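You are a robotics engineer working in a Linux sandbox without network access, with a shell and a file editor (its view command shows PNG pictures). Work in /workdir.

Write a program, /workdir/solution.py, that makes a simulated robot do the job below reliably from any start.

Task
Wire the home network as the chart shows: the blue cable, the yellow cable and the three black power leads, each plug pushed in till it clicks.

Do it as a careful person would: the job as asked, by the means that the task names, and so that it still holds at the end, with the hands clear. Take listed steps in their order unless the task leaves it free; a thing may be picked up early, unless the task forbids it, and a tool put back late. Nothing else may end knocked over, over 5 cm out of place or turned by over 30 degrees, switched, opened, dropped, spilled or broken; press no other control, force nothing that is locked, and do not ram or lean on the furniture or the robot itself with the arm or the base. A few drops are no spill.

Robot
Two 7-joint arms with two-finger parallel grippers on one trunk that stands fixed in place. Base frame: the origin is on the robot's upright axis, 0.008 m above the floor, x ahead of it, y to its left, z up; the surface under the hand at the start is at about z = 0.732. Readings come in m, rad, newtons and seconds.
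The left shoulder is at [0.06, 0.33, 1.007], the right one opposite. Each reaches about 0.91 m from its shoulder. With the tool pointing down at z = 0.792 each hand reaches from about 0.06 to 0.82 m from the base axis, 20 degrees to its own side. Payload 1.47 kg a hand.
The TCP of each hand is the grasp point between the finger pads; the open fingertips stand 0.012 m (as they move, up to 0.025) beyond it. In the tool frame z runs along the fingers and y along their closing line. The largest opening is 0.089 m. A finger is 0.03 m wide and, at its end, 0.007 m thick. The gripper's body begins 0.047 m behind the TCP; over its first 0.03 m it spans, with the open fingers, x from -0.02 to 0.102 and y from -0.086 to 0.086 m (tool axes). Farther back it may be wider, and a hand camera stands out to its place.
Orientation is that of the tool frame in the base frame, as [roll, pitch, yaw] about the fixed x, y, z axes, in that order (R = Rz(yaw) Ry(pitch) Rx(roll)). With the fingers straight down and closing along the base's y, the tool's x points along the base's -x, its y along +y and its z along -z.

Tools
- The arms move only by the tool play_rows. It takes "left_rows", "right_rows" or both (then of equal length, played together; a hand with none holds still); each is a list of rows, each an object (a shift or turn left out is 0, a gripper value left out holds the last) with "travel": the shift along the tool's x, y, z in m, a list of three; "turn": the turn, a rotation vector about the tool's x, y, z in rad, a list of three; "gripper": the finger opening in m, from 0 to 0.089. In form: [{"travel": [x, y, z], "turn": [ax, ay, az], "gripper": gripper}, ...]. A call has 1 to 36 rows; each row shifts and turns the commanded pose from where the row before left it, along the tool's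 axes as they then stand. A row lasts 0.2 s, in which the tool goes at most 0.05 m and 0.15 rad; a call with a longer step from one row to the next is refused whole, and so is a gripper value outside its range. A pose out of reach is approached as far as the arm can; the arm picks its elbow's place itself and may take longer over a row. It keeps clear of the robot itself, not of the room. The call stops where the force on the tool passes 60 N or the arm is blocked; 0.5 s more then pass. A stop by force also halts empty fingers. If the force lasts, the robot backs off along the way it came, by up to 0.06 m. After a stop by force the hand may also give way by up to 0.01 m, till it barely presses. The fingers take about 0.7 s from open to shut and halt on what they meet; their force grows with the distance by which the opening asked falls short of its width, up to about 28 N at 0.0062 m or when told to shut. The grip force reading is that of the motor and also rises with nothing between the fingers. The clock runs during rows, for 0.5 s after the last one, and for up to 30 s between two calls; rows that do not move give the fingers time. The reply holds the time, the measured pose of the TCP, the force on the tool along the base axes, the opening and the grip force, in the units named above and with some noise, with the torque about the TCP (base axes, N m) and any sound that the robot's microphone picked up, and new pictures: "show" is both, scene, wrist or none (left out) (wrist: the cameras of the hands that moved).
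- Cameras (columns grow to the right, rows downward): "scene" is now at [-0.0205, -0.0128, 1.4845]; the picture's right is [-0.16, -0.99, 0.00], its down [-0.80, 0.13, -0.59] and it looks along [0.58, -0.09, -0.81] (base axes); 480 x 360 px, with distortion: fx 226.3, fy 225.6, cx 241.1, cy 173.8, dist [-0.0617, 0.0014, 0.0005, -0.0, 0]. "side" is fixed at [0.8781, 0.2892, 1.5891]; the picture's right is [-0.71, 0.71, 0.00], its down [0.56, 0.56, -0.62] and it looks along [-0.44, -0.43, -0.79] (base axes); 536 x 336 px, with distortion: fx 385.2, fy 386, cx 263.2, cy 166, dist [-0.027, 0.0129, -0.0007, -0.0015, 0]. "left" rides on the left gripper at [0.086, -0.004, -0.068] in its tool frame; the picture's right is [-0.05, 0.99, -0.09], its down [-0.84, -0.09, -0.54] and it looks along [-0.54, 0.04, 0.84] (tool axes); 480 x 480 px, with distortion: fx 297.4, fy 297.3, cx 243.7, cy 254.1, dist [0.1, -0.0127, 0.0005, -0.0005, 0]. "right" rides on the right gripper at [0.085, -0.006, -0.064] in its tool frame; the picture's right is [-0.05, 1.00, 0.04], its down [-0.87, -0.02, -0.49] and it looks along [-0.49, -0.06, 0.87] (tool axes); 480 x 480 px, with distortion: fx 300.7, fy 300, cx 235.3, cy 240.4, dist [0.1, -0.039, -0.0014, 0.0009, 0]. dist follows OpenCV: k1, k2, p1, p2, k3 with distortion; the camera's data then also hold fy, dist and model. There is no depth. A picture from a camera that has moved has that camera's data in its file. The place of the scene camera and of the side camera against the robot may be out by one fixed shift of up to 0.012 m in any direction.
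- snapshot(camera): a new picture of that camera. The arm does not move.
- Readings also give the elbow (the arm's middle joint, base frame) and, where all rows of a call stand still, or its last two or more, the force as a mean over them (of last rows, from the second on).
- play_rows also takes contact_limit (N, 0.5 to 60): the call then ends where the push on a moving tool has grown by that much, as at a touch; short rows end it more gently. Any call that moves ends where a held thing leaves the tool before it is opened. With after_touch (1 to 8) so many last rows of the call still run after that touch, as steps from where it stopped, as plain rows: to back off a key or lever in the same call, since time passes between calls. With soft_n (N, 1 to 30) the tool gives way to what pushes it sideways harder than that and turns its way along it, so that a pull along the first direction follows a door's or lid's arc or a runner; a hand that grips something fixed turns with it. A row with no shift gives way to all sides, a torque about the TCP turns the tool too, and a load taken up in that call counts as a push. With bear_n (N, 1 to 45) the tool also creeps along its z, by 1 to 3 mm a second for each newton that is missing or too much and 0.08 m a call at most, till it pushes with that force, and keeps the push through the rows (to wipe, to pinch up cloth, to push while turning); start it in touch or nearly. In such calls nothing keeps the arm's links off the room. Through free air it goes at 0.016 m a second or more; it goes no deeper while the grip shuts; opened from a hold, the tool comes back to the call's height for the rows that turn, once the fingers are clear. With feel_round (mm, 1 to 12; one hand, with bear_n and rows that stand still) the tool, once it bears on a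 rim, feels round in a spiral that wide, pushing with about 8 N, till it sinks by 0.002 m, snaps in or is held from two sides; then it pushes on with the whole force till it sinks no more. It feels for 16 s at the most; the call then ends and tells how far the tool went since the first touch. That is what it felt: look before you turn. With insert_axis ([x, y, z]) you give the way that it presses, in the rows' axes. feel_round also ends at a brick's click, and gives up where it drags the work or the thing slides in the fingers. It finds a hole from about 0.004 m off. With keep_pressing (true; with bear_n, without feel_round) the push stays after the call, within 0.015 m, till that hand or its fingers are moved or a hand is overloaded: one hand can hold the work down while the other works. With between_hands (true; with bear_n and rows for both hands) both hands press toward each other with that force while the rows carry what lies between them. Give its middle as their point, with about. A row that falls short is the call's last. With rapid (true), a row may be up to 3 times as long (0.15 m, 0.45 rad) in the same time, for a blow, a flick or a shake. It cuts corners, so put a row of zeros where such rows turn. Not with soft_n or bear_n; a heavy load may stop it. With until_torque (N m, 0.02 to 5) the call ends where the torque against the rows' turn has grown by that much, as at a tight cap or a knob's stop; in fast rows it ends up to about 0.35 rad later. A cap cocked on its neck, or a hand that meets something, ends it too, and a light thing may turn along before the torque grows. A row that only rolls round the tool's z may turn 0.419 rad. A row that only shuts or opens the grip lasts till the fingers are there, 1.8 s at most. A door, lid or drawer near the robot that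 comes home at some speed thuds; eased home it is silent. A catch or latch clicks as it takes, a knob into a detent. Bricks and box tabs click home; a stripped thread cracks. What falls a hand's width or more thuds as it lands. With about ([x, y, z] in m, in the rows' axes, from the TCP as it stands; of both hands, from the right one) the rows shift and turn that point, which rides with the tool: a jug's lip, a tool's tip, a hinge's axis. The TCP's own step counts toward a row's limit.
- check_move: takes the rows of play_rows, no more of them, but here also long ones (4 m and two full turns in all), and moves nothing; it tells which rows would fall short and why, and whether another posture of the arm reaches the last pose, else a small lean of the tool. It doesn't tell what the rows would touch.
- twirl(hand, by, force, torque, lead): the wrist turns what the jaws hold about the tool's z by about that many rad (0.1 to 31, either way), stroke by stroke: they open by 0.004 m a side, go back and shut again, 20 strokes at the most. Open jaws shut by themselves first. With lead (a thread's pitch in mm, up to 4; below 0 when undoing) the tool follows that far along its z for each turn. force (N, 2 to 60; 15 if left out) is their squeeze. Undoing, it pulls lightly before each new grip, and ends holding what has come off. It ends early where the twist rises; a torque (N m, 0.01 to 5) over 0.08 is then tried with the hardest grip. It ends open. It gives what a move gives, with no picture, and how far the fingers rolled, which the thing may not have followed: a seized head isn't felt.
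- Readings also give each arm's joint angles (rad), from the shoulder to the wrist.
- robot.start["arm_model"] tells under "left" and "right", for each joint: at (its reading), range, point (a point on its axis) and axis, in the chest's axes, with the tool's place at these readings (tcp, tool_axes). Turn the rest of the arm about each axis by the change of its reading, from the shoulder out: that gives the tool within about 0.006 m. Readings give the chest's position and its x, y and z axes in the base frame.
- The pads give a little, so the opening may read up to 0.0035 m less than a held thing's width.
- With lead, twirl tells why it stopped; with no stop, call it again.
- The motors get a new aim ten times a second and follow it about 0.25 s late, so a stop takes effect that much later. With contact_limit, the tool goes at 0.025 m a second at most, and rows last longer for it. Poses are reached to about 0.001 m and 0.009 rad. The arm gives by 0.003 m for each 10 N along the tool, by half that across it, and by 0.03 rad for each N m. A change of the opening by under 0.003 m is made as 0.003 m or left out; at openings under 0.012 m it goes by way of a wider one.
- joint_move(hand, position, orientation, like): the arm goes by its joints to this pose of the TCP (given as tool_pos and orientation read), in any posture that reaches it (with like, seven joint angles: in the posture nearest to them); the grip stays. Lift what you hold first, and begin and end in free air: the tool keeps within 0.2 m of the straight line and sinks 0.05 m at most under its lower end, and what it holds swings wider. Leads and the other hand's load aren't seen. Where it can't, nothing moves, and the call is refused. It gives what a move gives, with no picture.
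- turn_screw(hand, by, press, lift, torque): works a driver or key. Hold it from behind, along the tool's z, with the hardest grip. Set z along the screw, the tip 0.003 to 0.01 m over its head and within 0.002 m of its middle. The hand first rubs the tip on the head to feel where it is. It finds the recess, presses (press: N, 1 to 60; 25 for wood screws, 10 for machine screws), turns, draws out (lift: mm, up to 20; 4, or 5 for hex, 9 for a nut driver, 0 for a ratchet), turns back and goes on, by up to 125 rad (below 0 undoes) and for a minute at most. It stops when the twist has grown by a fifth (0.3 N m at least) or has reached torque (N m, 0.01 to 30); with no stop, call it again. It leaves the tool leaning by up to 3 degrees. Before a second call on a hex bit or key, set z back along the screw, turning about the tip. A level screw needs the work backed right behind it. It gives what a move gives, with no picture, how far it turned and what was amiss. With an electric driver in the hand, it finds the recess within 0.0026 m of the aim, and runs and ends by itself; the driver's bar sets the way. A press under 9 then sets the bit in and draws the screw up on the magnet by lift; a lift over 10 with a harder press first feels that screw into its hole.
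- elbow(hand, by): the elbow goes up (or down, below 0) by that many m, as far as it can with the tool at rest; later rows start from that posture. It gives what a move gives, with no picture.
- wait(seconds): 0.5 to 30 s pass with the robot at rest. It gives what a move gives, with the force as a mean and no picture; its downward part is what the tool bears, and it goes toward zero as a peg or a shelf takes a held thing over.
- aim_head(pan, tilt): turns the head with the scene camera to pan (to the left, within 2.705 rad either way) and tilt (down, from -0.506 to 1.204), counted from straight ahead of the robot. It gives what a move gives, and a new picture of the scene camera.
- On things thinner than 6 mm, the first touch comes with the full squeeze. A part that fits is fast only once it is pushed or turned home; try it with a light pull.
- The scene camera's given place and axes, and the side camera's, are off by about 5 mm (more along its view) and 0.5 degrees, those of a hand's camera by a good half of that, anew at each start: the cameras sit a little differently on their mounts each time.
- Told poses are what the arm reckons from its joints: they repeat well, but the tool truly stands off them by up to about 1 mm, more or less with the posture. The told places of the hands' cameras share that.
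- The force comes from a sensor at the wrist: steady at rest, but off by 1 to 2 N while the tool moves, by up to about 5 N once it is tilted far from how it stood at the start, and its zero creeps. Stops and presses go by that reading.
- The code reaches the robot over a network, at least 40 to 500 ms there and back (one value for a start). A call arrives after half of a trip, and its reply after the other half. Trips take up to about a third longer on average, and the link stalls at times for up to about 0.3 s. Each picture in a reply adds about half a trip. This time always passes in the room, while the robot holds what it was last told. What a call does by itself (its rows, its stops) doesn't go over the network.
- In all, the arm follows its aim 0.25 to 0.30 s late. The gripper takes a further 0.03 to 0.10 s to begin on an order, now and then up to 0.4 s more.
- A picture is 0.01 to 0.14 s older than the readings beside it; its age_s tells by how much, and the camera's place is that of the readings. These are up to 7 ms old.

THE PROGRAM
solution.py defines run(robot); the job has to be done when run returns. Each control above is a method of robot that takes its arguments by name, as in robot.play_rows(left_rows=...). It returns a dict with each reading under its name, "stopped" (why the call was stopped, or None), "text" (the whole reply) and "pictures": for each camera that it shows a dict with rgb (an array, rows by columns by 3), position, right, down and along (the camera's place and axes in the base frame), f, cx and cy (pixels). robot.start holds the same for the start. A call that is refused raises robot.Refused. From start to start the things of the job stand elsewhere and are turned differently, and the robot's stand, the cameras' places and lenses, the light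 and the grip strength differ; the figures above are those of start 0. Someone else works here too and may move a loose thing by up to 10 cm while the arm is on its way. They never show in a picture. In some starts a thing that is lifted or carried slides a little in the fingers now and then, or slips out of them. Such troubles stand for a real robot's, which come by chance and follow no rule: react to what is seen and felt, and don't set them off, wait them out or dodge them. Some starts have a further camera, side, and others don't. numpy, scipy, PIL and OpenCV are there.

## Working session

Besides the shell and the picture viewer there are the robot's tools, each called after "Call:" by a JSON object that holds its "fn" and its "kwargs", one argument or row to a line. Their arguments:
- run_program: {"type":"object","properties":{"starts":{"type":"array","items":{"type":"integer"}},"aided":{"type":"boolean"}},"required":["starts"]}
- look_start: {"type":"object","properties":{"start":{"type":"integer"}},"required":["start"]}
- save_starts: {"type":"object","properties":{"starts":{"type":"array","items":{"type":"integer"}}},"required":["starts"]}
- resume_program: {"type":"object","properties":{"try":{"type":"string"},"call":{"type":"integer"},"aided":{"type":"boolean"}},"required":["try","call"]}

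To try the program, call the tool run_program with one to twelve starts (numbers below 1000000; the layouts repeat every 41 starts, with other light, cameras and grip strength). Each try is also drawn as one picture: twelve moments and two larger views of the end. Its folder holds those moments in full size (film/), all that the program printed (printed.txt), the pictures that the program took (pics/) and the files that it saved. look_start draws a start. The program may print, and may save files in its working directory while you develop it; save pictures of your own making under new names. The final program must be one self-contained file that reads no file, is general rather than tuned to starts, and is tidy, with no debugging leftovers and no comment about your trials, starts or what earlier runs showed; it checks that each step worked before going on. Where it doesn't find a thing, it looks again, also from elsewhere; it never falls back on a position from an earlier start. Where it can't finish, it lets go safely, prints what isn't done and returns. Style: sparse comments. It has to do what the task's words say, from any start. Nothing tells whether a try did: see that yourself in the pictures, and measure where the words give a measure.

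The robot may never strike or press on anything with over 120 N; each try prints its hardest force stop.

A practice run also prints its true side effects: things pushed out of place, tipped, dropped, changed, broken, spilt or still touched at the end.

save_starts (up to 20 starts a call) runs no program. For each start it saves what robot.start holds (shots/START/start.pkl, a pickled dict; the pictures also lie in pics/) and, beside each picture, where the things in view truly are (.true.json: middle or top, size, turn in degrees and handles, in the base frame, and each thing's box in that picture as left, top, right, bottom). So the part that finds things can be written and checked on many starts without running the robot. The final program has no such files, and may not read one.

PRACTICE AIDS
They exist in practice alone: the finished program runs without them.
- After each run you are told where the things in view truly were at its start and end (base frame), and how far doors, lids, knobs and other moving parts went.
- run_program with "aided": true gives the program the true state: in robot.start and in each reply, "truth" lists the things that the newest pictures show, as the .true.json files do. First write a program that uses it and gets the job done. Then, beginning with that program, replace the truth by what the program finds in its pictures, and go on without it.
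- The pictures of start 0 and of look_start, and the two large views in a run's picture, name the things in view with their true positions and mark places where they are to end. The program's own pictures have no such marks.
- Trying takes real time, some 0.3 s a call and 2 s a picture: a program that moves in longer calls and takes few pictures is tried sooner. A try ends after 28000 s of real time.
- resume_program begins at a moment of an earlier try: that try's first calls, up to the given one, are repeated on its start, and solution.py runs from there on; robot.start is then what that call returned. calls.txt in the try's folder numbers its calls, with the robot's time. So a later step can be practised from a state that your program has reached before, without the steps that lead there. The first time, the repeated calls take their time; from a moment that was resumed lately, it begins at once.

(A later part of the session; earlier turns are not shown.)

```bash
cd /workdir/dev; cat p1_cam.py p2_row.py p3_chart.py
```

```text
"""Wires the home network as its chart shows."""
import itertools
from dataclasses import dataclass

import cv2
import numpy as np
from scipy import ndimage
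from scipy.optimize import least_squares, linear_sum_assignment
from scipy.spatial.transform import Rotation

HANDS = ('left', 'right')
SIDE = {'left': 1, 'right': -1}
OTHER = {'left': 'right', 'right': 'left'}
UP = np.array([0.0, 0.0, 1.0])
FINGERS_DOWN = np.diag([-1.0, 1.0, -1.0])
OPEN = 0.089


class Stuck(Exception):
    """The job can't go on."""


# ---------------------------------------------------------------- geometry

def unit(v):
    return v / (np.linalg.norm(v, axis=-1, keepdims=True) + 1e-12)


def wrap(a):
    return (a + np.pi) % (2 * np.pi) - np.pi


def heading(yaw):
    return np.stack([np.cos(yaw), np.sin(yaw), np.zeros_like(yaw)], -1)


def tool_axes(yaw, tilt=0.0, lean=0.0):
    """Fingers down, pointing by tilt toward the heading yaw and by lean to its left; the camera is behind them."""
    return Rotation.from_euler('ZXY', np.stack(np.broadcast_arrays(yaw, lean, -tilt), -1)).as_matrix() @ FINGERS_DOWN


def stance(point, yaw, tilt=0.0, lean=0.0, of=(0, 0, 0)):
    """The hand's x, y, z, yaw, tilt, lean that put the tool frame's point `of` at `point`."""
    place = point - (tool_axes(yaw, tilt, lean) @ np.array(of, float)[..., None])[..., 0]
    return np.stack(np.broadcast_arrays(*place.T, yaw, tilt, lean), -1)


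def tool_pose(reading, hand):
    return (np.array(reading[hand + '_tool_pos'], float),
            Rotation.from_euler('xyz', reading[hand + '_orientation']).as_matrix())


def tip_reach(opening):
    return np.interp(opening, [0, 0.015, 0.026, 0.045, 0.07, OPEN], [0.0243, 0.0248, 0.0245, 0.0233, 0.0185, 0.012])


def span(reach, step):
    n = int(round(reach / step))
    return np.arange(-n, n + 1) * step


def lattice(*axes):
    return np.stack(np.meshgrid(*axes, indexing='ij'), -1).reshape(-1, len(axes))


def climb(score, start, steps, rounds):
    """Maximises score, which rates many parameter rows at once, on ever finer grids."""
    best, steps = np.array(start, float), np.array(steps, float)
    moves = lattice(*[[0, -1, 1] if s else [0] for s in steps])
    value = -np.inf
    for _ in range(rounds):
        for _ in range(6):
            values = score(best + moves * steps)
            k = int(values.argmax())
            best, value = best + moves[k] * steps, float(values[k])
            if k == 0:
                break
        steps = steps / 2
    return best, value


def placed(points, poses):
    """Points under poses given as rows of x, y, z, yaw."""
    c, s = np.cos(poses[:, 3:4]), np.sin(poses[:, 3:4])
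    x, y, z = np.moveaxis(points, -1, 0)
    return np.stack([poses[:, :1] + c * x - s * y, poses[:, 1:2] + s * x + c * y, poses[:, 2:3] + z], -1)


def count_near(places, points, reach):
    return sum(np.linalg.norm(points - place, axis=-1) < reach for place in places)


def disc(radius):
    r = span(np.floor(radius), 1)
    return (np.hypot(r[:, None], r[None]) <= radius).astype(np.uint8)


def blur(image, sigma):
    return cv2.GaussianBlur(image, (0, 0), sigma)


# ---------------------------------------------------------------- cameras

def read_pixels(image, uv, outside=0.0):
    uv = np.asarray(uv, np.float32)
    flat = uv.reshape(-1, 2)
    rows = np.pad(flat, ((0, -len(flat) % 1024), (0, 0))).reshape(-1, 1024, 2)
    got = cv2.remap(image, rows, None, cv2.INTER_LINEAR, borderValue=(outside,) * 4)
    return got.reshape((-1,) + image.shape[2:])[:len(flat)].reshape(uv.shape[:-1] + image.shape[2:])


class View:
    """A hand camera's picture. shift corrects the camera's told place, in tool axes."""

    def __init__(self, reading, hand, shift=(0, 0, 0)):
        picture = reading['pictures'][hand]
        self.hand = hand
        self.tcp, self.tool = tool_pose(reading, hand)
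        self.opening = reading[hand + '_grip_width']
        self.rgb = np.asarray(picture['rgb'], np.float32)
        self.grey = self.rgb.mean(2)
        self.eye = np.array(picture['position'], float) + self.tool @ np.array(shift, float)
        u, _, vt = np.linalg.svd(np.array([picture[k] for k in ('right', 'down', 'along')], float))
        self.axes = u @ vt
        self.focal = picture['f'], picture.get('fy', picture['f'])
        self.centre = picture['cx'], picture['cy']
        self.dist = [float(k) for k in picture.get('dist', np.zeros(5))]
        self.clear = self._beside_fingers()

    def pixel(self, points):
        c = (np.asarray(points) - self.eye) @ self.axes.T
        depth = np.maximum(c[..., 2], 0.002)
        x, y = c[..., 0] / depth, c[..., 1] / depth
        shrink = np.minimum(1, 1.6 / np.maximum(np.hypot(x, y), 1e-6))
        x, y = x * shrink, y * shrink
        r = x * x + y * y
        k1, k2, p1, p2, k3 = self.dist
        gain = 1 + r * (k1 + r * (k2 + r * k3))
        u = (x * gain + 2 * p1 * x * y + p2 * (r + 2 * x * x)) / shrink
        v = (y * gain + 2 * p2 * x * y + p1 * (r + 2 * y * y)) / shrink
        return np.stack([self.focal[0] * u + self.centre[0], self.focal[1] * v + self.centre[1]], -1)

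    def _beside_fingers(self):
        mask = np.ones(self.grey.shape, np.uint8)
        y, z = self.opening / 2, tip_reach(self.opening)
        for side in (1, -1):
            for box in (([-0.0175, 0.0175], [y - 0.001, y + 0.010], [z - 0.04, z + 0.001]),
                        ([-0.0185, 0.0185], [y + 0.001, y + 0.017], [z - 0.04, z - 0.011]),
                        ([-0.02, 0.02], [y - 0.004, y + 0.03], [z - 0.055, z - 0.036]),
                        ([-0.02, 0.02], [0.0, 0.09], [z - 0.085, z - 0.055])):
                corners = np.clip(self.pixel((lattice(*box) * [1, side, 1]) @ self.tool.T + self.tcp), -2e4, 2e4)
                cv2.fillConvexPoly(mask, cv2.convexHull(corners.astype(np.int32)), 0)
        return mask.astype(bool)

    def masked(self, image):
        clear = self.clear if image.ndim == 2 else self.clear[..., None]
        return np.where(clear, image, np.nan).astype(np.float32)

    def brightness(self, sigma):
        return self.masked(np.log(blur(self.grey, sigma) + 12))

    def at(self, image, points):
        return read_pixels(image, self.pixel(points), np.nan)


def finger_edges(opening):
    """Points on the fingers' outline in the tool frame, with the outline's tangents and outward directions."""
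    y, z = opening / 2, tip_reach(opening)
    edges = (((-0.0152, y, z - 0.02), (-0.0152, y, z - 0.005), (-1, 0, 0), 10),
             ((-0.011, y, z - 0.0005), (0.011, y, z - 0.0005), (0, 0, 1), 14),
             ((0.015, y + 0.003, z - 0.0011), (0.015, y + 0.006, z - 0.0011), (0, 0, 1), 5),
             ((0.015, y + 0.0071, z - 0.015), (0.015, y + 0.0071, z - 0.003), (0, 1, 0), 12))
    rows = [np.array([p, np.subtract(b, a), out]) * [1, side, 1]
            for side in (1, -1) for a, b, out, n in edges for p in np.linspace(a, b, n)]
    return np.moveaxis(np.array(rows), 1, 0)


def camera_shift(view):
    """How far the camera truly sits from its told place, going by the open fingers; and the fit's quality."""
    points, tangent, outward = finger_edges(view.opening) @ view.tool.T
    points = points + view.tcp
    uv = view.pixel(points)
    normal = unit((view.pixel(points + 0.01 * tangent) - uv)[:, ::-1] * [1, -1])
    normal *= np.sign(((view.pixel(points + 1e-4 * outward) - uv) * normal).sum(1))[:, None]
    light = np.log(blur(view.grey, 1) + 10)
    shifts = lattice(span(0.009, 0.00075), span(0.009, 0.00075), span(0.018, 0.0015)) @ view.axes
    uv = view.pixel(points - shifts[:, None])
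    contrast = np.clip(read_pixels(light, uv + 2 * normal) - read_pixels(light, uv - 2 * normal), -0.5, 0.5)
    shift = shifts[contrast.mean(1).argmax()]
    across, soft = span(4, 0.25), blur(view.grey, 0.7)
    for _ in range(2):
        uv = view.pixel(points - shift)
        profile = read_pixels(soft, uv[:, None] + across[:, None] * normal[:, None])
        slope = np.maximum(np.gradient(profile, axis=1), 0) ** 3
        found = uv + ((slope * across).sum(1) / (slope.sum(1) + 1e-9))[:, None] * normal
        weight = np.clip((profile[:, -1] - profile[:, 0]) / 30, 0, 1)
        fit = least_squares(lambda mm: ((view.pixel(points - mm / 1000) - found) * normal).sum(1) * weight,
                            shift * 1000, loss='cauchy', f_scale=0.4)
        shift = fit.x / 1000
    return shift, float(np.mean((np.abs(fit.fun) < 0.8) & (weight > 0.4)))


# ---------------------------------------------------------------- the row of devices

# Row frame: origin at the first socket, x into the devices, y to the left, z up.
SOCKET_Y = -0.001 * np.array([0, 60, 154, 197.8, 241.5, 287.2, 383, 430.8, 478.6, 574.5, 620.1, 660, 700])
SOCKET_ROUND = np.array([1, 0, 0, 0, 0, 1, 1, 1, 1, 1, 0, 0, 0], bool)
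SOCKET_DEVICE = np.array([0, 0, 1, 1, 1, 1, 2, 2, 2, 3, 3, 3, 3])
DEVICE_Y = -0.001 * np.array([[-30, 98], [127, 316], [356, 506], [552, 723]])
SOCKET_HEIGHT = 0.0445
DEVICE_TOP = 0.026


def body_pairs():
    """Pairs of points of which the first looks brighter: the white devices against their surroundings."""
    tv, modem, battery, router = DEVICE_Y
    pairs = []
    for white, other in ((modem, tv), (router, battery)):
        for y, far in zip(np.linspace(white[0] - 0.015, white[1] + 0.015, 5),
                          np.linspace(other[0] - 0.015, other[1] + 0.015, 5)):
            pairs += [((0, y, 0.012), (-0.002, y, -0.03)), ((0, y, 0.005), (0, far, 0.005)),
                      ((0.03, y, DEVICE_TOP), (0.03, far, DEVICE_TOP))]
        for y, out in ((white[0], 1), (white[1], -1)):
            pairs += [((x, y - out * 0.012, z), (x, y + out * 0.035, z)) for x, z in ((0, 0), (0.03, DEVICE_TOP))]
    pairs += [((-0.03, y, -SOCKET_HEIGHT), (-0.002, y, -0.03)) for y in np.linspace(0.02, -0.71, 14)]
    return np.array(pairs)


def socket_pairs(index, margin):
    """Pairs of points across the rim of a socket's dark hole."""
    if SOCKET_ROUND[index]:
        out = heading(np.arange(12) * np.pi / 6)[:, :2]
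        rim = 0.0033 * out
    else:
        out = np.repeat([[1, 0], [-1, 0], [0, 1], [0, -1]], 3, 0)
        rim = (out + out[:, ::-1] * np.tile([-0.6, 0, 0.6], 4)[:, None]) * [0.0066, 0.0049]
    pairs = np.stack([rim + margin * out, rim - margin * out], 1) + [SOCKET_Y[index], 0]
    return np.pad(pairs, ((0, 0), (0, 0), (1, 0)))


def contrast(views, images, pairs, poses, cap):
    """For each pose and pair: the capped contrast summed over the views, and how many views show it."""
    points = placed(pairs.reshape(-1, 3), poses)
    total, count = 0, 0
    for view, image in zip(views, images):
        values = view.at(image, points)
        step = np.clip(values[:, 0::2] - values[:, 1::2], -cap, cap) / cap
        total, count = total + np.nan_to_num(step), count + np.isfinite(step)
    return total, count


def pair_score(views, sigma, pairs, cap):
    images = [v.brightness(sigma) for v in views]

    def score(poses):
        total, count = contrast(views, images, pairs, poses, cap)
        return (total / np.maximum(count, 1)).mean(1)
    return score


def find_row(views):
    """The row's pose (x, y, z, yaw) from distant views, and how well its sockets match."""
    bodies = pair_score(views, 3.0, body_pairs(), 0.6)
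    poses = lattice(np.arange(0.42, 0.9, 0.012), span(0.32, 0.02), [0.785], span(0.42, 0.03))
    poses[:, :3] -= heading(poses[:, 3] + np.pi / 2) * SOCKET_Y[-1] / 2
    values = np.concatenate([bodies(part) for part in np.array_split(poses, 16)])
    holes = pair_score(views, 0.8, np.concatenate([socket_pairs(i, 0.0025) for i in range(len(SOCKET_Y))]), 0.5)

    def both(p):
        return holes(p) + 0.5 * bodies(p)
    found = []
    for k in np.argsort(-values)[:3]:
        rough, _ = climb(bodies, poses[k], [0.006, 0.01, 0, 0.015], 2)
        near = lattice(span(0.018, 0.003), span(0.024, 0.004), span(0.008, 0.008), span(0.03, 0.01))
        near[:, 0] += near[:, 3] * SOCKET_Y[-1] / 2 - near[:, 2]
        near = rough + near
        for j in np.argsort(-both(near))[:4]:
            found.append(climb(both, near[j], [0.002, 0.002, 0.002, 0.005], 3))
    pose = max(found, key=lambda f: f[1])[0]
    return pose, float(holes(pose[None])[0])


def find_sockets(views, row, device):
    """The places of one device's sockets from close views, and how well each matches."""
    members = np.flatnonzero(SOCKET_DEVICE == device)
    middle = np.array([0, SOCKET_Y[members].mean(), 0])
    whole = pair_score(views, 1.5, np.concatenate([socket_pairs(i, 0.002) for i in members]) - middle, 0.5)
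    near = np.r_[placed(middle, row[None])[0, 0], row[3]] + lattice(
        span(0.028, 0.002), span(0.026, 0.002), span(0.016, 0.002), span(0.03, 0.03))
    values = np.concatenate([whole(part) for part in np.array_split(near, 8)])
    pose, _ = climb(whole, near[values.argmax()], [0.001, 0.001, 0.001, 0.015], 2)
    places, matches = [], []
    for i in members:
        own = np.array([0, SOCKET_Y[i], 0])
        guess = np.r_[placed(own - middle, pose[None])[0, 0], pose[3]]
        guess, match = climb(pair_score(views, 1.0, socket_pairs(i, 0.0015) - own, 0.4), guess, [0.001] * 3 + [0], 1)
        guess, _ = climb(pair_score(views, 1.0, socket_pairs(i, 0.0007) - own, 1.5), guess, [0.0006] * 3 + [0], 4)
        places.append(guess[:3])
        matches.append(match)
    return np.array(places), np.array(matches)


# ---------------------------------------------------------------- the chart

def chart_sheet(view, row):
    """The chart's ink, per colour channel, as seen square on at about a millimetre a pixel."""
    soft = blur(view.rgb, 0.6)
    ink = 1 - soft / (cv2.morphologyEx(blur(view.rgb, 1.2), cv2.MORPH_CLOSE, disc(8)) + 1)
    ink *= view.clear[..., None]
    middle = placed(np.array([0.23, SOCKET_Y[-1] / 2, 0.09]), row[None])[0, 0]
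    down, along = np.meshgrid(span(0.14, 0.001), span(0.37, 0.001), indexing='ij')

    def sheet(image, yaw, lean):
        upward = UP * np.cos(lean) + heading(yaw) * np.sin(lean)
        points = middle + along[..., None] * heading(yaw - np.pi / 2) - down[..., None] * upward
        return np.nan_to_num(view.at(image, points))

    strokes = np.clip(ink.max(2) - 0.2, 0, None)

    def straightness(poses):
        return np.array([sum((np.diff(flat.sum(k)) ** 2).sum() for k in (0, 1))
                         for flat in (sheet(strokes, *pose) for pose in poses)])
    poses = lattice(row[3] + span(0.24, 0.08), 0.3 + span(0.1, 0.1))
    return sheet(ink, *climb(straightness, poses[straightness(poses).argmax()], [0.04, 0.05], 3)[0])


def read_chart(view, row):
    """The chart's connections as (colour, socket, socket), or None if it isn't legible."""
    sheet = chart_sheet(view, row)
    ink, count = sheet.max(2), len(SOCKET_Y)
    solid = blur(cv2.erode(ink, np.ones((5, 5), np.uint8)), 1.0)
    peaks = solid * (solid == ndimage.maximum_filter1d(solid, 17, axis=1))
    top = int(np.sort(peaks, axis=1)[:, -count].argmax())
    squares = np.sort(np.argsort(peaks[top])[-count:])
    if peaks[top, squares].min() < 0.25:
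        return None
    ends = {}
    for socket, x in enumerate(squares):
        leg = ink[top:, max(x - 3, 0):x + 4].max(1) > 0.3
        length = int(np.r_[ndimage.maximum_filter1d(leg, 17), False].argmin()) - 8
        if length > 15:
            ends[socket] = top + length - 2
    links = []
    for a, b in itertools.combinations(ends, 2):
        if abs(ends[a] - ends[b]) <= 5:
            y = (ends[a] + ends[b]) // 2
            bar = sheet[y - 3:y + 4, squares[a]:squares[b]].max(0)
            red, _, blue = np.median(bar, 0)
            colour = 'yellow' if blue > red + 0.22 else 'blue' if red > blue + 0.22 else 'black'
            links.append((np.mean(bar.max(1) > 0.3), colour, a, b))
    wiring = []
    for drawn, colour, a, b in sorted(links, reverse=True):
        if drawn > 0.7 and a in ends and b in ends and SOCKET_ROUND[a] == SOCKET_ROUND[b] == (colour == 'black'):
            wiring.append((colour, a, b))
            del ends[a], ends[b]
    return wiring if sorted(w[0] for w in wiring) == ['black'] * 3 + ['blue', 'yellow'] else None
```

```bash
cd /workdir/dev; cat p4_old.py p4_plugs.py
```

```text
# ---------------------------------------------------------------- the table and the cables

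MIDDLE = 0.32       # along the row


@dataclass(frozen=True)
class Kind:
    half: tuple     # half the length, width and height of a plug's body
    nose: float     # length of its metal end
    relief: float   # radius of its strain relief
    cord: float     # radius of the cord
    length: float   # from plug to plug when taut


KINDS = {'black': Kind((0.014, 0.006, 0.006), 0.009, 0.0033, 0.00175, 0.563),
         'yellow': Kind((0.0145, 0.0075, 0.0065), 0.012, 0.004, 0.0025, 0.444),
         'blue': Kind((0.0145, 0.0075, 0.0065), 0.012, 0.004, 0.0025, 0.604)}


@dataclass(eq=False)
class Plug:
    colour: str
    pose: np.ndarray = None     # middle of the body, then yaw, pitch and roll
    match: float = 0.0          # 0 while it isn't seen
    end: str = None             # which end of its cable it was at first
    home: float = None          # where along the row it was first seen
    socket: int = None
    seated: bool = False
    tries: int = 0              # to plug it in
    shifts: int = 0             # tries to get it out of the way
    misses: int = 0             # failed grasps in a row

    @property
    def kind(self):
        return KINDS[self.colour]

    @property
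    def place(self):
        return self.pose[:3]

    @property
    def axis(self):
        return plug_axes(self.pose)[:, 0]

    @property
    def tip(self):
        return self.place + self.axis * (self.kind.half[0] + self.kind.nose)


def plug_axes(poses):
    return Rotation.from_euler('ZYX', poses[..., 3:] * [1, -1, 1]).as_matrix()


class Bench:
    """Table coordinates: along the row from its first socket, out from the devices' faces, up from the table."""

    def __init__(self, row, table):
        self.row, self.yaw, self.table = row, row[3], table
        self.origin = np.r_[row[:2], table]
        self.along, self.out = heading(self.yaw - np.pi / 2), -heading(self.yaw)
        self.axes = np.array([self.along, self.out, UP])

    def point(self, along, out, up):
        return np.stack(np.broadcast_arrays(along, out, up), -1) @ self.axes + self.origin

    def grid(self, first, last, near, far, up):
        return self.point(np.arange(first, last, 0.002), np.arange(near, far, 0.002)[:, None], up)

    def coordinates(self, points):
        return np.moveaxis((points - self.origin) @ self.axes.T, -1, 0)


def ramp(value, low, high):
    return np.clip((value - low) / (high - low), 0, 1)


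def paint(view, bench):
    """Gives the view a map, from 0 to 1, for each cable colour and one for anything that isn't bare table."""
    red, green, blue = np.moveaxis(blur(view.rgb, 0.8) + 3, 2, 0)
    pale, warm = 2 * blue / (red + green), (red - blue) / (red + blue + 6)
    top = bench.point(*lattice(np.arange(-0.08, 0.78, 0.01), np.arange(0.02, 0.29, 0.01), [0]).T)
    usual = view.at(view.masked(np.dstack([pale, warm, red])), top)
    usual = usual[np.isfinite(usual[:, 0])]
    usual_pale, usual_warm, usual_red = np.median(usual, 0) if len(usual) else (0.75, 0.15, 140)
    width = int(np.clip(0.016 * view.focal[0] / (view.eye[2] - bench.table), 8, 60))
    ground = cv2.morphologyEx(cv2.medianBlur(np.minimum(red, 255).astype(np.uint8), 9), cv2.MORPH_CLOSE, disc(width))
    ground = np.minimum(blur(ground.astype(np.float32), width / 4), 1.2 * usual_red)
    tint = cv2.medianBlur((128 + 127 * warm).astype(np.uint8), 4 * width + 1) / 127 - 128 / 127
    glint = np.clip(tint - warm, 0, 0.15)
    maps = {'yellow': ramp(pale / usual_pale, 0.9, 0.45), 'blue': ramp(warm, -0.06, -0.28)}
    maps['black'] = (ramp(red / ground - glint, 0.78, 0.4) * ramp(warm, -0.22, -0.1)
                     * ramp(warm, usual_warm + 0.17, usual_warm + 0.03))
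    maps['any'] = np.maximum(np.max(list(maps.values()), 0), ramp(red / ground, 0.7, 0.45))
    view.maps = {name: view.masked(image) for name, image in maps.items()}
    return view


def seen(views, name, points):
    return np.array([view.at(view.maps[name], points) for view in views])


def known_mean(values, axis=0):
    return np.nansum(values, axis) / np.maximum(np.isfinite(values).sum(axis), 1)


def occupied(views, points):
    """Low where at least one view sees the bare table through the point."""
    return np.nan_to_num(np.fmin.reduce(seen(views, 'any', points), 0), nan=0.5)


def outline_match(views, colour, poses, margin):
    """How well the outlines of a plug's body at these poses fit the views, up to about 1."""
    half, rounding = np.array(KINDS[colour].half), 0.0015
    centre, axes = poses[:, :3], np.moveaxis(plug_axes(poses), 2, 0)
    steps, fills = [], []
    for view in views:
        points, normals = [], []
        for i, stops in enumerate((np.linspace(-0.85, 0.85, 7), (-0.7, -0.55, 0.55, 0.7), (0,))):
            normal = unit(np.cross(axes[i], centre - view.eye))
            rim = rounding * normal + sum(np.sign((normal * axes[j]).sum(1, keepdims=True))
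                                          * (half[j] - rounding) * axes[j] for j in range(3) if j != i)
            points += [centre + stop * half[i] * axes[i] + side * rim for stop in stops for side in (1, -1)]
            normals += [normal, -normal] * len(stops)
        points, normals = np.array(points), np.array(normals) * margin
        inside, outside = view.at(view.maps[colour], np.array([points - normals, points + normals]))
        steps.append(inside - outside)
        fills.append(view.at(view.maps[colour], centre + span(0.01, 0.005)[:, None, None] * axes[0]))
    steps = known_mean(np.array(steps))
    sides, ends = steps[:14].mean(0), steps[14:].mean(0)
    return (sides + ends + 2 * np.minimum(sides, 1.5 * ends)) / 4 * known_mean(np.array(fills)).mean(0)


def tail_match(views, colour, pose):
    """How much the views show a strain relief and a cord behind a body at this pose."""
    kind, (ahead, left, _) = KINDS[colour], plug_axes(pose).T
    rear = pose[:3] - ahead * kind.half[0]
    back, side = lattice(np.arange(0.004, 0.0091, 0.001), span(kind.relief * 0.7, kind.relief * 0.35)).T
    relief = known_mean(seen(views, colour, rear - back[:, None] * ahead + side[:, None] * left)).mean()
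    fan = unit(span(0.6, 0.1)[:, None] * left - ahead)
    cord = rear - 0.009 * ahead + fan[:, None] * np.arange(0.003, 0.016, 0.002)[:, None]
    return relief + known_mean(seen(views, colour, cord)).mean(1).max() / 2


def fit_plug(views, colour, place, heights, close):
    """The plug that best fits the views near place. Only close views tell its pitch and roll."""
    def score(margin):
        return lambda p: outline_match(views, colour, p, margin) - 0.05 * np.abs(p[:, 4:]).sum(1)
    poses = np.r_[place, 0, 0, 0] + lattice(
        span(0.006, 0.003), span(0.006, 0.003), heights, np.arange(12) * np.pi / 12, [0], [0])
    pose = poses[score(0.003)(poses).argmax()]
    pose, match = climb(score(0.002), pose, [0.002, 0.002, 0.002 * close, 0.13, 0, 0], 2)
    if close:
        pose, match = climb(score(0.0015), pose, [0.001, 0.001, 0.002, 0.05, 0.15, 0.25], 1)
        pose, _ = climb(score(0.0007), pose, [0.0005, 0.0005, 0.001, 0.025, 0.06, 0.12], 3)
    turned = np.r_[pose[:3], wrap(pose[3] + np.pi), -pose[4:]]
    tails = [tail_match(views, colour, p) for p in (pose, turned)]
    beyond = placed(lattice(np.arange(0.03, 0.05, 0.003), span(0.004, 0.002), [0]), np.array([pose, turned]))
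    stripe = known_mean(seen(views, colour, beyond)).mean(1).max()
    match *= (0.6 + 0.4 * ramp(max(tails), 0.4, 1.0)) * (1 - 0.6 * ramp(stripe, 0.75, 0.9) * (match < 0.5))
    return Plug(colour, (pose, turned)[int(np.argmax(tails))], match)


def find_plugs(views, colour, grid, close=False):
    """Plugs of a colour, the best first, near the points of a level grid 0.002 m fine."""
    blobs = blur(known_mean(seen(views, colour, grid)).astype(np.float32), 1.8)
    peaks = np.argwhere((blobs > 0.5) & (blobs == ndimage.maximum_filter(blobs, 5)))
    plugs, tried = [], []
    for peak in sorted(map(tuple, peaks), key=lambda p: -blobs[p]):
        showing = [v for v in views if np.isfinite(v.at(v.maps[colour], grid[peak]))] if len(tried) < 40 else []
        if showing and all(np.linalg.norm(grid[peak] - other) > 0.009 for other in tried):
            plugs.append(fit_plug(showing, colour, grid[peak], [-0.004, 0, 0.004, 0.008] if close else [0], close))
            tried.append(grid[peak])
    return distinct(plugs)


def distinct(plugs):
    plugs = sorted(plugs, key=lambda p: -p.match)
    return [p for i, p in enumerate(plugs)
            if p.match > 0.2 and all(np.linalg.norm((p.place - q.place)[:2]) > 0.0105 for q in plugs[:i])]


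def settle(views, bench, plug):
    """Refits a plug that lies about flat on the table as lying exactly so."""
    rest = bench.table + plug.kind.half[2]
    if plug.place[2] - rest < 0.0012 and abs(plug.pose[4]) < 0.14:
        plug.pose, _ = climb(lambda poses: outline_match(views, plug.colour, poses, 0.0008),
                             np.r_[plug.pose[:2], rest, plug.pose[3], 0, 0], [0.0006, 0.0006, 0, 0.02, 0, 0], 3)
    plug.pose[2] = max(plug.pose[2], rest)


def in_socket(views, bench, colour, mouth):
    """How clearly a plug stands out of the socket, up to 1."""
    near = sorted(views, key=lambda view: np.linalg.norm(view.eye - mouth))[:4]
    body = mouth + np.arange(0.016, 0.033, 0.002)[:, None] * bench.out
    left, middle, right = known_mean(seen(near, colour, body + span(0.016, 0.016)[:, None, None] * bench.along)).mean(1)
    return middle - min(left, right)


def follow(plugs, found, bench, within=1.0):
    """Gives each known plug the pose of the found one that most likely is it. Returns pairs that may be mixed up."""
    def doubt(plug, other):
        if plug.pose is None:
            return 0.36 + 0.3 * ramp(SIDE[plug.end] * (bench.coordinates(other.place)[0] - MIDDLE), -0.05, 0.1)
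        distance = np.linalg.norm(plug.place - other.place)
        change = distance + 0.02 * abs(wrap(plug.pose[3] - other.pose[3]))
        return 0.12 + 0.06 * np.log1p(change / 0.003) + (distance > within)
    costs = np.array([[doubt(plug, other) - other.match for other in found] + [0] * len(plugs) for plug in plugs])
    chosen = linear_sum_assignment(costs)[1]
    for plug, j in zip(plugs, chosen):
        plug.pose, plug.match = (found[j].pose, found[j].match) if j < len(found) else (plug.pose, 0.0)
    own = costs[:, chosen]
    return [(plugs[i], plugs[j]) for i, j in itertools.combinations(range(len(plugs)), 2)
            if plugs[i].end == plugs[j].end and own[i, j] + own[j, i] - own[i, i] - own[j, j] < 0.06]


class Leads:
    """What is known of which plugs share a cord: the orders of the right ends that may match the left ends."""

    def __init__(self, plugs):
        self.left, right = ([plug for plug in plugs if plug.end == end] for end in HANDS)
        self.orders = [order for order in itertools.permutations(right)
                       if all(a.colour == b.colour for a, b in zip(self.left, order))]

    def pairs(self):
        return list(zip(self.left, self.orders[0]))

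    def partners(self, plug):
        return list({pair[pair[0] is plug]: 0 for order in self.orders for pair in zip(self.left, order) if plug in pair})

    def mix(self, a, b):
        for order in list(self.orders):
            i, j = map((self.left if a.end == 'left' else order).index, (a, b))
            swapped = tuple(order[{i: j, j: i}.get(k, k)] for k in range(len(order)))
            if swapped not in self.orders:
                self.orders.append(swapped)

    def keep(self, possible):
        """Keeps the orders whose pairs are all possible. If there is none, loose plugs must have been mixed up."""
        for _ in range(3):
            kept = [order for order in self.orders if all(map(possible, self.left, order))]
            if kept:
                self.orders = kept
                return
            for a, b in itertools.combinations(self.left + list(self.orders[0]), 2):
                if (a.colour, a.end) == (b.colour, b.end) and not a.seated and not b.seated:
                    self.mix(a, b)

    def check_lengths(self):
        self.keep(lambda a, b: min(a.match, b.match) < 0.5 or np.linalg.norm(a.place - b.place) < a.kind.length + 0.012)

    def join(self, plug, other):
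        self.keep(lambda *pair: (plug in pair) == (other in pair))


def trace_cord(views, bench, plug, length):
    """Points along a plug's cord, as rows of x, y, z and the cord's heading."""
    point, yaw = plug.place - plug.axis * (plug.kind.half[0] + 0.009), plug.pose[3] + np.pi
    turns, steps, path, gap = span(0.77, 0.07), np.arange(0.004, 0.021, 0.002), [], 0
    while len(path) * 0.008 < length and gap < 4:
        point[2] = max(bench.table + plug.kind.cord, point[2] - 0.001)
        probes = point + heading(yaw + turns)[:, None] * steps[:, None]
        shown = np.average(known_mean(seen(views, plug.colour, probes)), 1, 0.028 - steps)
        best = (shown - 0.3 * turns ** 2).argmax()
        gap = gap + 1 if shown[best] < 0.25 else 0
        yaw += turns[best]
        point = point + 0.008 * heading(yaw)
        path.append(np.r_[point, yaw])
    return np.array(path[:len(path) - gap]).reshape(-1, 4)


def fit_cord(views, bench, colour, spot, swing=0.3):
    """The piece of cord near a spot (x, y, z, heading), which may hang above the table; and its match."""
    side, up, turn = lattice(span(0.007, 0.0005), np.arange(0.002, 0.025, 0.002), span(swing, 0.1)).T
    poses = np.c_[spot[:2] + side[:, None] * heading(spot[3] + np.pi / 2)[:2], bench.table + up, spot[3] + turn]
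    shown = known_mean(seen(views, colour, placed(lattice(span(0.014, 0.002), span(0.001, 0.001), [0]), poses))).mean(1)
    best = (shown - 15 * np.abs(side) - 3 * up).argmax()
    return poses[best], shown[best]


# ---------------------------------------------------------------- the table and the cables

MIDDLE = 0.32       # along the row
# Where plugs are sought, each with its least match: the table, on cords, in the air, on the devices, the next table.
SEARCHES = ((0.2, -0.13, 0.86, 0.004, 0.34, 0.007), (0.55, -0.13, 0.86, 0.01, 0.32, 0.018),
            (0.6, -0.13, 0.86, 0.04, 0.32, 0.03), (0.62, -0.13, 0.86, -0.08, 0.01, 0.078),
            (0.55, 0.84, 1.1, -0.05, 0.34, 0.007))


@dataclass(frozen=True)
class Kind:
    half: tuple     # half the length, width and height of a plug's body
    nose: float     # length of its metal end
    relief: float   # radius of its strain relief
    cord: float     # radius of the cord
    length: float   # from plug to plug when taut


KINDS = {'black': Kind((0.014, 0.006, 0.006), 0.009, 0.0033, 0.00175, 0.563),
         'yellow': Kind((0.0145, 0.0075, 0.0065), 0.012, 0.004, 0.0025, 0.444),
         'blue': Kind((0.0145, 0.0075, 0.0065), 0.012, 0.004, 0.0025, 0.604)}


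@dataclass(eq=False)
class Plug:
    colour: str
    pose: np.ndarray = None     # middle of the body, then yaw, pitch and roll
    match: float = 0.0          # 0 while it isn't seen
    end: str = None             # which end of its cable it was at first
    home: float = None          # where along the row it was first seen
    socket: int = None
    seated: bool = False
    tries: int = 0              # to plug it in
    shifts: int = 0             # tries to get it out of the way
    rolls: int = 0              # quarter turns about its axis that it needs, either way

    @property
    def kind(self):
        return KINDS[self.colour]

    @property
    def place(self):
        return self.pose[:3]

    @property
    def axis(self):
        return plug_axes(self.pose)[:, 0]

    @property
    def tip(self):
        return self.place + self.axis * (self.kind.half[0] + self.kind.nose)


def plug_axes(poses):
    return Rotation.from_euler('ZYX', poses[..., 3:] * [1, -1, 1]).as_matrix()


class Bench:
    """Table coordinates: along the row from its first socket, out from the devices' faces, up from the table."""

    def __init__(self, row, table):
        self.row, self.yaw, self.table = row, row[3], table
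        self.origin = np.r_[row[:2], table]
        self.along, self.out = heading(self.yaw - np.pi / 2), -heading(self.yaw)
        self.axes = np.array([self.along, self.out, UP])

    def point(self, along, out, up):
        return np.stack(np.broadcast_arrays(along, out, up), -1) @ self.axes + self.origin

    def grid(self, first, last, near, far, up):
        return self.point(np.arange(first, last, 0.002), np.arange(near, far, 0.002)[:, None], up)

    def coordinates(self, points):
        return np.moveaxis((points - self.origin) @ self.axes.T, -1, 0)


def ramp(value, low, high):
    return np.clip((value - low) / (high - low), 0, 1)


def paint(view, bench):
    """Gives the view a map, from 0 to 1, for each cable colour and one for anything that isn't bare table."""
    red, green, blue = np.moveaxis(blur(view.rgb, 0.8) + 3, 2, 0)
    pale, warm = 2 * blue / (red + green), (red - blue) / (red + blue + 6)
    top = bench.point(*lattice(np.arange(-0.08, 0.78, 0.01), np.arange(0.02, 0.29, 0.01), [0]).T)
    usual = view.at(view.masked(np.dstack([pale, warm, red])), top)
    usual = usual[np.isfinite(usual[:, 0])]
    usual_pale, usual_warm, usual_red = np.median(usual, 0) if len(usual) else (0.75, 0.15, 140)
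    width = int(np.clip(0.016 * view.focal[0] / (view.eye[2] - bench.table), 8, 60))
    ground = cv2.medianBlur(np.minimum(red, 255).astype(np.uint8), 9)[1::3, 1::3]
    ground = cv2.resize(cv2.morphologyEx(ground, cv2.MORPH_CLOSE, disc(0.65 * width)), red.shape[::-1])
    ground = np.minimum(blur(ground.astype(np.float32), width / 4), 1.2 * usual_red)
    tint = cv2.medianBlur((128 + 127 * warm).astype(np.uint8), 4 * width + 1) / 127 - 128 / 127
    grey = ramp(tint - warm, 0, 0.1)
    maps = {'yellow': ramp(pale / usual_pale, 0.9, 0.45), 'blue': ramp(warm, -0.06, -0.28)}
    maps['black'] = (ramp(red / ground - 0.2 * grey, 0.54, 0.28) * ramp(warm, -0.22, -0.1)
                     * ramp(warm, usual_warm + 0.17, usual_warm + 0.03))
    maps['any'] = np.max([*maps.values(), ramp(red / ground, 0.6, 0.4), ramp(grey, 0.6, 1)], 0)
    view.maps = {name: view.masked(image) for name, image in maps.items()}
    return view


def seen(views, name, points):
    return np.array([view.at(view.maps[name], points) for view in views])


def known_mean(values, axis=0):
    return np.nansum(values, axis) / np.maximum(np.isfinite(values).sum(axis), 1)


def occupied(views, points):
    """Low where at least one view sees the bare table through the point."""
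    return np.nan_to_num(np.fmin.reduce(seen(views, 'any', points), 0), nan=0.5)


def outline_match(views, colour, poses, margin):
    """How well the outlines of a plug's body at these poses fit the views, up to about 1."""
    half, rounding = np.array(KINDS[colour].half), 0.0015
    centre, axes = poses[:, :3], np.moveaxis(plug_axes(poses), 2, 0)
    steps, fills = [], []
    for view in views:
        points, normals = [], []
        for i, stops in enumerate((np.linspace(-0.85, 0.85, 7), (-0.7, -0.55, 0.55, 0.7), (0,))):
            normal = unit(np.cross(axes[i], centre - view.eye))
            rim = rounding * normal + sum(np.sign((normal * axes[j]).sum(1, keepdims=True))
                                          * (half[j] - rounding) * axes[j] for j in range(3) if j != i)
            points += [centre + stop * half[i] * axes[i] + side * rim for stop in stops for side in (1, -1)]
            normals += [normal, -normal] * len(stops)
        points, normals = np.array(points), np.array(normals) * margin
        inside, outside = view.at(view.maps[colour], np.array([points - normals, points + normals]))
        steps.append(inside - outside)
        fills.append(view.at(view.maps[colour], centre + span(0.01, 0.005)[:, None, None] * axes[0]))
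    steps = known_mean(np.array(steps))
    sides, ends = steps[:14].mean(0), steps[14:].mean(0)
    return (sides + ends + 2 * np.minimum(sides, 1.5 * ends)) / 4 * known_mean(np.array(fills)).mean(0)


def tail_match(views, colour, pose):
    """How much the views show a strain relief and a cord behind a body at this pose."""
    kind, (ahead, left, _) = KINDS[colour], plug_axes(pose).T
    rear = pose[:3] - ahead * kind.half[0]
    back, side = lattice(np.arange(0.004, 0.0091, 0.001), span(kind.relief * 0.7, kind.relief * 0.35)).T
    relief = known_mean(seen(views, colour, rear - back[:, None] * ahead + side[:, None] * left)).mean()
    fan = unit(span(0.6, 0.1)[:, None] * left - ahead)
    cord = rear - 0.009 * ahead + fan[:, None] * np.arange(0.003, 0.016, 0.002)[:, None]
    return relief + known_mean(seen(views, colour, cord)).mean(1).max() / 2


def fit_plug(views, colour, place, heights, close):
    """The plug that best fits the views near place. Only close views tell its pitch and roll."""
    def score(margin):
        return lambda p: outline_match(views, colour, p, margin) - 0.05 * np.abs(p[:, 4:]).sum(1)
    poses = np.r_[place, 0, 0, 0] + lattice(
        span(0.006, 0.003), span(0.006, 0.003), heights, np.arange(12) * np.pi / 12, [0], [0])
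    ends = known_mean(seen(views, colour, placed(lattice([-0.022, -0.019, 0.019, 0.022], [0], [0]), poses)))
    pose = poses[(score(0.003)(poses) * (0.3 + ends.reshape(-1, 2, 2).mean(2).max(1))).argmax()]
    pose, match = climb(score(0.002), pose, [0.002, 0.002, 0.002 * close, 0.13, 0, 0], 2)
    if close:
        pose, match = climb(score(0.0015), pose, [0.001, 0.001, 0.002, 0.05, 0.15, 0.25], 1)
        pose, _ = climb(score(0.0007), pose, [0.0005, 0.0005, 0.001, 0.025, 0.06, 0.12], 3)
    turned = np.r_[pose[:3], wrap(pose[3] + np.pi), -pose[4:]]
    tails = [tail_match(views, colour, p) for p in (pose, turned)]
    beyond = placed(lattice(np.arange(0.03, 0.05, 0.003), span(0.004, 0.002), [0]), np.array([pose, turned]))
    stripe = known_mean(seen(views, colour, beyond)).mean(1).max()
    match *= (0.6 + 0.4 * ramp(max(tails), 0.4, 1.0)) * (1 - 0.6 * ramp(stripe, 0.75, 0.9) * (match < 0.5))
    return Plug(colour, (pose, turned)[int(np.argmax(tails))], match)


def find_plugs(views, colour, grid, close=False):
    """Plugs of a colour, the best first, near the points of a level grid 0.002 m fine."""
    shown, plugs = known_mean(seen(views, colour, grid)).astype(np.float32), []
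    while len(plugs) < 40:
        blobs = blur(shown, 1.8)
        if blobs.max() < 0.5:
            break
        place = grid.reshape(-1, 3)[blobs.argmax()]
        showing = [view for view in views if np.isfinite(view.at(view.maps[colour], place))] or views
        plugs.append(fit_plug(showing, colour, place, [-0.004, 0, 0.004, 0.008] if close else [0], close))
        ahead, aside, _ = np.moveaxis(np.abs((grid - plugs[-1].place) @ plug_axes(plugs[-1].pose * [1, 1, 1, 1, 0, 0])), 2, 0)
        shown[(ahead < 0.018) & (aside < 0.007) | (np.linalg.norm(grid - place, axis=2) < 0.003)] = 0
    return distinct(plugs)


def distinct(plugs):
    plugs = sorted(plugs, key=lambda p: -p.match)
    return [p for i, p in enumerate(plugs)
            if p.match > 0.2 and all(np.linalg.norm((p.place - q.place)[:2]) > 0.0105 for q in plugs[:i])]


def settle(views, bench, plug):
    """Refits a plug that lies about flat on the table as lying exactly so."""
    rest, pitch = bench.table + plug.kind.half[2], abs(plug.pose[4])
    if plug.place[2] - rest + 0.008 * pitch < 0.002:
        plug.pose, _ = climb(lambda poses: outline_match(views, plug.colour, poses, 0.0008),
                             np.r_[plug.pose[:2], rest, plug.pose[3], 0, 0], [0.0006, 0.0006, 0, 0.02, 0, 0], 3)
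    else:
        plug.pose[2] = max(plug.pose[2], rest + 0.01 * pitch)


def in_socket(views, bench, colour, mouth):
    """How clearly a plug stands out of the socket, up to 1."""
    near = sorted(views, key=lambda view: np.linalg.norm(view.eye - mouth))[:4]
    body = mouth + np.arange(0.016, 0.033, 0.002)[:, None] * bench.out
    left, middle, right = known_mean(seen(near, colour, body + span(0.016, 0.016)[:, None, None] * bench.along)).mean(1)
    return middle - min(left, right)


def follow(plugs, found, bench, within=1.0):
    """Gives each known plug the pose of the found one that most likely is it. Returns pairs that may be mixed up."""
    def doubt(plug, other):
        if plug.pose is None:
            return 0.36 + 0.3 * ramp(SIDE[plug.end] * (bench.coordinates(other.place)[0] - MIDDLE), -0.05, 0.1)
        distance = np.linalg.norm(plug.place - other.place)
        change = distance + 0.02 * abs(wrap(plug.pose[3] - other.pose[3]))
        return 0.12 + 0.06 * np.log1p(change / 0.003) + (distance > within)
    costs = np.array([[doubt(plug, other) - other.match for other in found] + [0] * len(plugs) for plug in plugs])
    chosen = linear_sum_assignment(costs)[1]
    for plug, j in zip(plugs, chosen):
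        plug.pose, plug.match = (found[j].pose, found[j].match) if j < len(found) else (plug.pose, 0.0)
    own = costs[:, chosen]
    return [(plugs[i], plugs[j]) for i, j in itertools.combinations(range(len(plugs)), 2)
            if plugs[i].end == plugs[j].end and own[i, j] + own[j, i] - own[i, i] - own[j, j] < 0.06]


class Leads:
    """What is known of which plugs share a cord: the orders of the right ends that may match the left ends."""

    def __init__(self, plugs):
        self.left, right = ([plug for plug in plugs if plug.end == end] for end in HANDS)
        self.orders = [order for order in itertools.permutations(right)
                       if all(a.colour == b.colour for a, b in zip(self.left, order))]

    def pairs(self):
        return list(zip(self.left, self.orders[0]))

    def partners(self, plug):
        return list({pair[pair[0] is plug]: 0 for order in self.orders for pair in zip(self.left, order) if plug in pair})

    def mix(self, a, b):
        for order in list(self.orders):
            i, j = map((self.left if a.end == 'left' else order).index, (a, b))
            swapped = tuple(order[{i: j, j: i}.get(k, k)] for k in range(len(order)))
            if swapped not in self.orders:
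                self.orders.append(swapped)

    def keep(self, possible):
        """Keeps the orders whose pairs are all possible. If there is none, loose plugs must have been mixed up."""
        for _ in range(3):
            kept = [order for order in self.orders if all(map(possible, self.left, order))]
            if kept:
                self.orders = kept
                return
            for a, b in itertools.combinations(self.left + list(self.orders[0]), 2):
                if (a.colour, a.end) == (b.colour, b.end) and not a.seated and not b.seated:
                    self.mix(a, b)

    def check_lengths(self):
        self.keep(lambda a, b: min(a.match, b.match) < 0.5 or np.linalg.norm(a.place - b.place) < a.kind.length + 0.012)

    def join(self, plug, other):
        self.keep(lambda *pair: (plug in pair) == (other in pair))


def trace_cord(views, bench, plug, length):
    """Points along a plug's cord, as rows of x, y, z and the cord's heading."""
    point, yaw = plug.place - plug.axis * (plug.kind.half[0] + 0.009), plug.pose[3] + np.pi
    turns, steps, path, gap = span(0.77, 0.07), np.arange(0.004, 0.021, 0.002), [], 0
    while len(path) * 0.008 < length and gap < 4:
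        point[2] = max(bench.table + plug.kind.cord, point[2] - 0.001)
        probes = point + heading(yaw + turns)[:, None] * steps[:, None]
        shown = np.average(known_mean(seen(views, plug.colour, probes)), 1, 0.028 - steps)
        best = (shown - 0.3 * turns ** 2).argmax()
        gap = gap + 1 if shown[best] < 0.25 else 0
        yaw += turns[best]
        point = point + 0.008 * heading(yaw)
        path.append(np.r_[point, yaw])
    return np.array(path[:len(path) - gap]).reshape(-1, 4)


def fit_cord(views, bench, colour, spot, swing=0.3):
    """The piece of cord near a spot (x, y, z, heading), which may hang above the table; and its match."""
    side, up, turn = lattice(span(0.007, 0.0005), np.arange(0.002, 0.025, 0.002), span(swing, 0.1)).T
    poses = np.c_[spot[:2] + side[:, None] * heading(spot[3] + np.pi / 2)[:2], bench.table + up, spot[3] + turn]
    shown = known_mean(seen(views, colour, placed(lattice(span(0.014, 0.002), span(0.001, 0.001), [0]), poses))).mean(1)
    best = (shown - 15 * np.abs(side) - 3 * up).argmax()
    return poses[best], shown[best]
```

```bash
cd /workdir/dev; mv p4_old.py old_p4.py; cat w.sh s.sh; ./w.sh ../runs/016_start16 | cut -c1-260 | head -70
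```

```text
#!/bin/sh
# w.sh dir from to : one line per step
awk -v a=${2:-0} -v b=${3:-99999} '{c=substr($1,3)+0; if(c>=a && c<=b) print}' /workdir/runs/$1/dbg.txt | python3 -c "
import sys,re
o=''
for l in sys.stdin:
    m=re.match(r'\[c(\d+) t(\d+) r\d+\] (\S+) ?(.*)',l.strip())
    if not m: continue
    c,t,k,r=m.groups(); w=r.split()
    if k in('FETCH','SHIFT'): o+='\nc%s %s %s %s->%s'%(c,k[0],w[0][0],w[1]+')'+('!' if 'ERR' in r else ''),w[w.index('socket')+1])
    elif k=='grasp': o+=' g%s/%s'%(w[-5],w[-3].lstrip('0'))
    elif k=='inspect' and 'ERR' in r: o+=' '+r[r.index('ERR'):r.index(')')]
    elif k=='inspect:': o+=' NONE'
    elif k=='pick' and (float(w[1])>.003 or not -.0009<float(w[3])<.0016): o+=' short%s spare%s'%(w[1],w[3])
    elif k=='width' and not -.0009<float(w[0])<.0013: o+=' width'+w[0]
    elif k=='END': o+=' END'
    elif k=='push': o+=' p%s:%s'%(w[0],w[2])
    elif k=='FEEL': o+=' F:'+w[1]
    elif k=='SEATED': o+=' OK'
    elif k=='lay': o+=' lay(%d,%d,%d c%.2f)'%(float(w[1])*1e3,float(w[2])*1e3,float(w[3])*57.3,float(w[5]))
    elif k=='tow' and w[0]=='cord': o+=' tow%s/%s'%(w[3],w[5])
    elif k=='pinch': o+=' pinch'+w[0]
    elif k=='PAIRS': o+=' PAIRS'+w[-1]
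    elif k=='HEARD' and 'snap' not in r: o+=' <'+r[:12]+'>'
    elif k=='STOP' and 'sank' not in r and 'snap' not in r: o+=' STOP:'+r[9:50]
    elif k in('SNAG','LOST','MOVED','MIX','UNSEATED','shove','JOINT_MOVE','SHORT','CRASH','haul','SNARED','UNREACHABLE'): o+=' '+k
print(o)
"
#!/bin/sh
# s.sh run starts... : only the steps that were not plain
r=$1; shift
for s in "$@"; do echo "== $s"; ./w.sh ${r}_start$s | sed 's/ JOINT_MOVE//g; s/ERR [-0-9. ]* t9[01] //' | grep -v -E '^c[0-9]+ F . [a-z0-9(),!-]*>[0-9]+ g1/[.0-9]* (PAIRS1 )?(p14:[-0-9.]* )(F:[0-9.]* )?(p28:[0-9.]* )?OK$' | grep -v -E '^c[0-9]+ [SF] . [a-z0-9(),!-]*>[0-9]+ g0/[.0-9]* (END )?(PAIRS1 )?lay\([^)]*\)$' | cut -c1-190 | tail -n +2; done
 JOINT_MOVE JOINT_MOVE MIX MIX MIX MIX MIX MIX
c28 S r a3(606,19,5,-94)->6 NONE MIX
c36 S r a3(606,19,7,-94)->6 NONE MIX MIX MIX haul
c45 F r a3(606,19,7,-94)->6 NONE MIX MIX MIX haul
c54 F r a3(606,19,7,-94)->6 NONE MIX MIX MIX
c63 F l a4(58,84,7,134)->8 g0/.000 lay(150,160,90 c0.00) MIX MIX MIX
c94 F l a4(119,185,7,85)->8 g1/.093 lay(165,150,90 c0.00) MIX MIX MIX
c127 F l a4(169,142,7,36)!->8 ERR 0.2 0.3 -1.1 -96 t96 g1/.005 lay(105,230,90 c0.03) MIX MIX MIX
c159 F l a4(112,222,7,-90)!->8 ERR -0.5 -1.0 -0.1 87 t87 g1/.004 lay(180,170,91 c0.01) MIX MIX MIX
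c192 F r a1(365,144,7,-79)!->6 NONE MIX MIX
c201 S l a4(182,170,7,70)!->8 ERR 0.6 -0.1 -1.9 -110 t102 g0/.004 lay(-30,170,90 c0.00) MIX JOINT_MOVE
c247 F l a1(56,266,7,-75)!->6 NONE MIX MIX MIX haul
c255 F l a1(56,266,7,-75)!->6 ERR -14.0 -2.9 0.9 -160 t90 g0/.037 lay(210,170,-62 c0.00) MIX
c273 S l a1(144,170,7,111)->6 g0/.007 STOP:n row 1 (left hand): the force on the too short0.0007 spare0.0053 lay(75,100,81 c0.00) MIX
c291 S l a1(145,169,7,107)->6 g0/.009 lay(75,100,78 c0.00) MIX
c309 F l a2(73,149,7,111)->5 g1/.002 lay(-30,100,62 c0.00) MIX
c354 S l a0(144,157,7,149)!->0 ERR -41.6 24.8 -2.1 66 t90 g0/.041 short0.0007 spare-0.0089 MIX JOINT_MOVE
c370 S r a5(440,61,7,-90)->7 NONE MIX
c379 F l a2(-38,99,7,32)->8 g1/.000 lay(135,250,90 c0.00)
c412 S r a5(448,69,7,-87)!->7 NONE MIX
c421 F l a2(132,260,7,100)->8 g1/.016 lay(225,250,91 c0.00) MIX MIX
c472 S l a5(336,93,7,-75)!->7 ERR 0.4 0.2 0.9 -145 t90 g0/.010 lay(360,240,-80 c0.00)
c490 F l a2(259,266,7,-165)!->8 ERR 1.3 0.4 0.9 165 t90 g1/.000 SHORT PAIRS6 lay(300,240,-108 c0.01) SHORT SNAG SHORT SHORT SNAG SHORT JOINT_MOVE
c518 S l a1(123,112,7,70)->6 g0/.000 short0.0003 spare0.0048 lay(165,80,45 c0.00)
c536 F l a0(145,164,7,130)!->0 ERR -46.2 75.4 -2.1 83 t90 g1/.103 short0.0013 spare-0.0091
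c551 F l a0(148,160,7,115)!->0 NONE
c559 F l l6(18,192,7,92)->1 g1/.013 p14:7.2 p28:11.8 OK
c579 F l a0(170,142,7,-57)!->0 ERR -48.0 41.8 0.1 52 t90 g1/.093 short0.0007 spare-0.0091 haul
c594 F l a0(179,143,8,90)!->0 ERR -45.3 69.5 3.9 -86 t90 g1/.040 short0.0010 spare-0.0096
c609 S l a0(165,147,7,-53)!->0 ERR -45.6 56.3 0.1 -90 t90 g0/.017 short0.0012 spare-0.0101
c624 F r l7(408,198,7,-94)->2 g0/.000 short0.0002 spare-0.0009 END lay(420,140,-95 c0.00) JOINT_MOVE JOINT_MOVE
```

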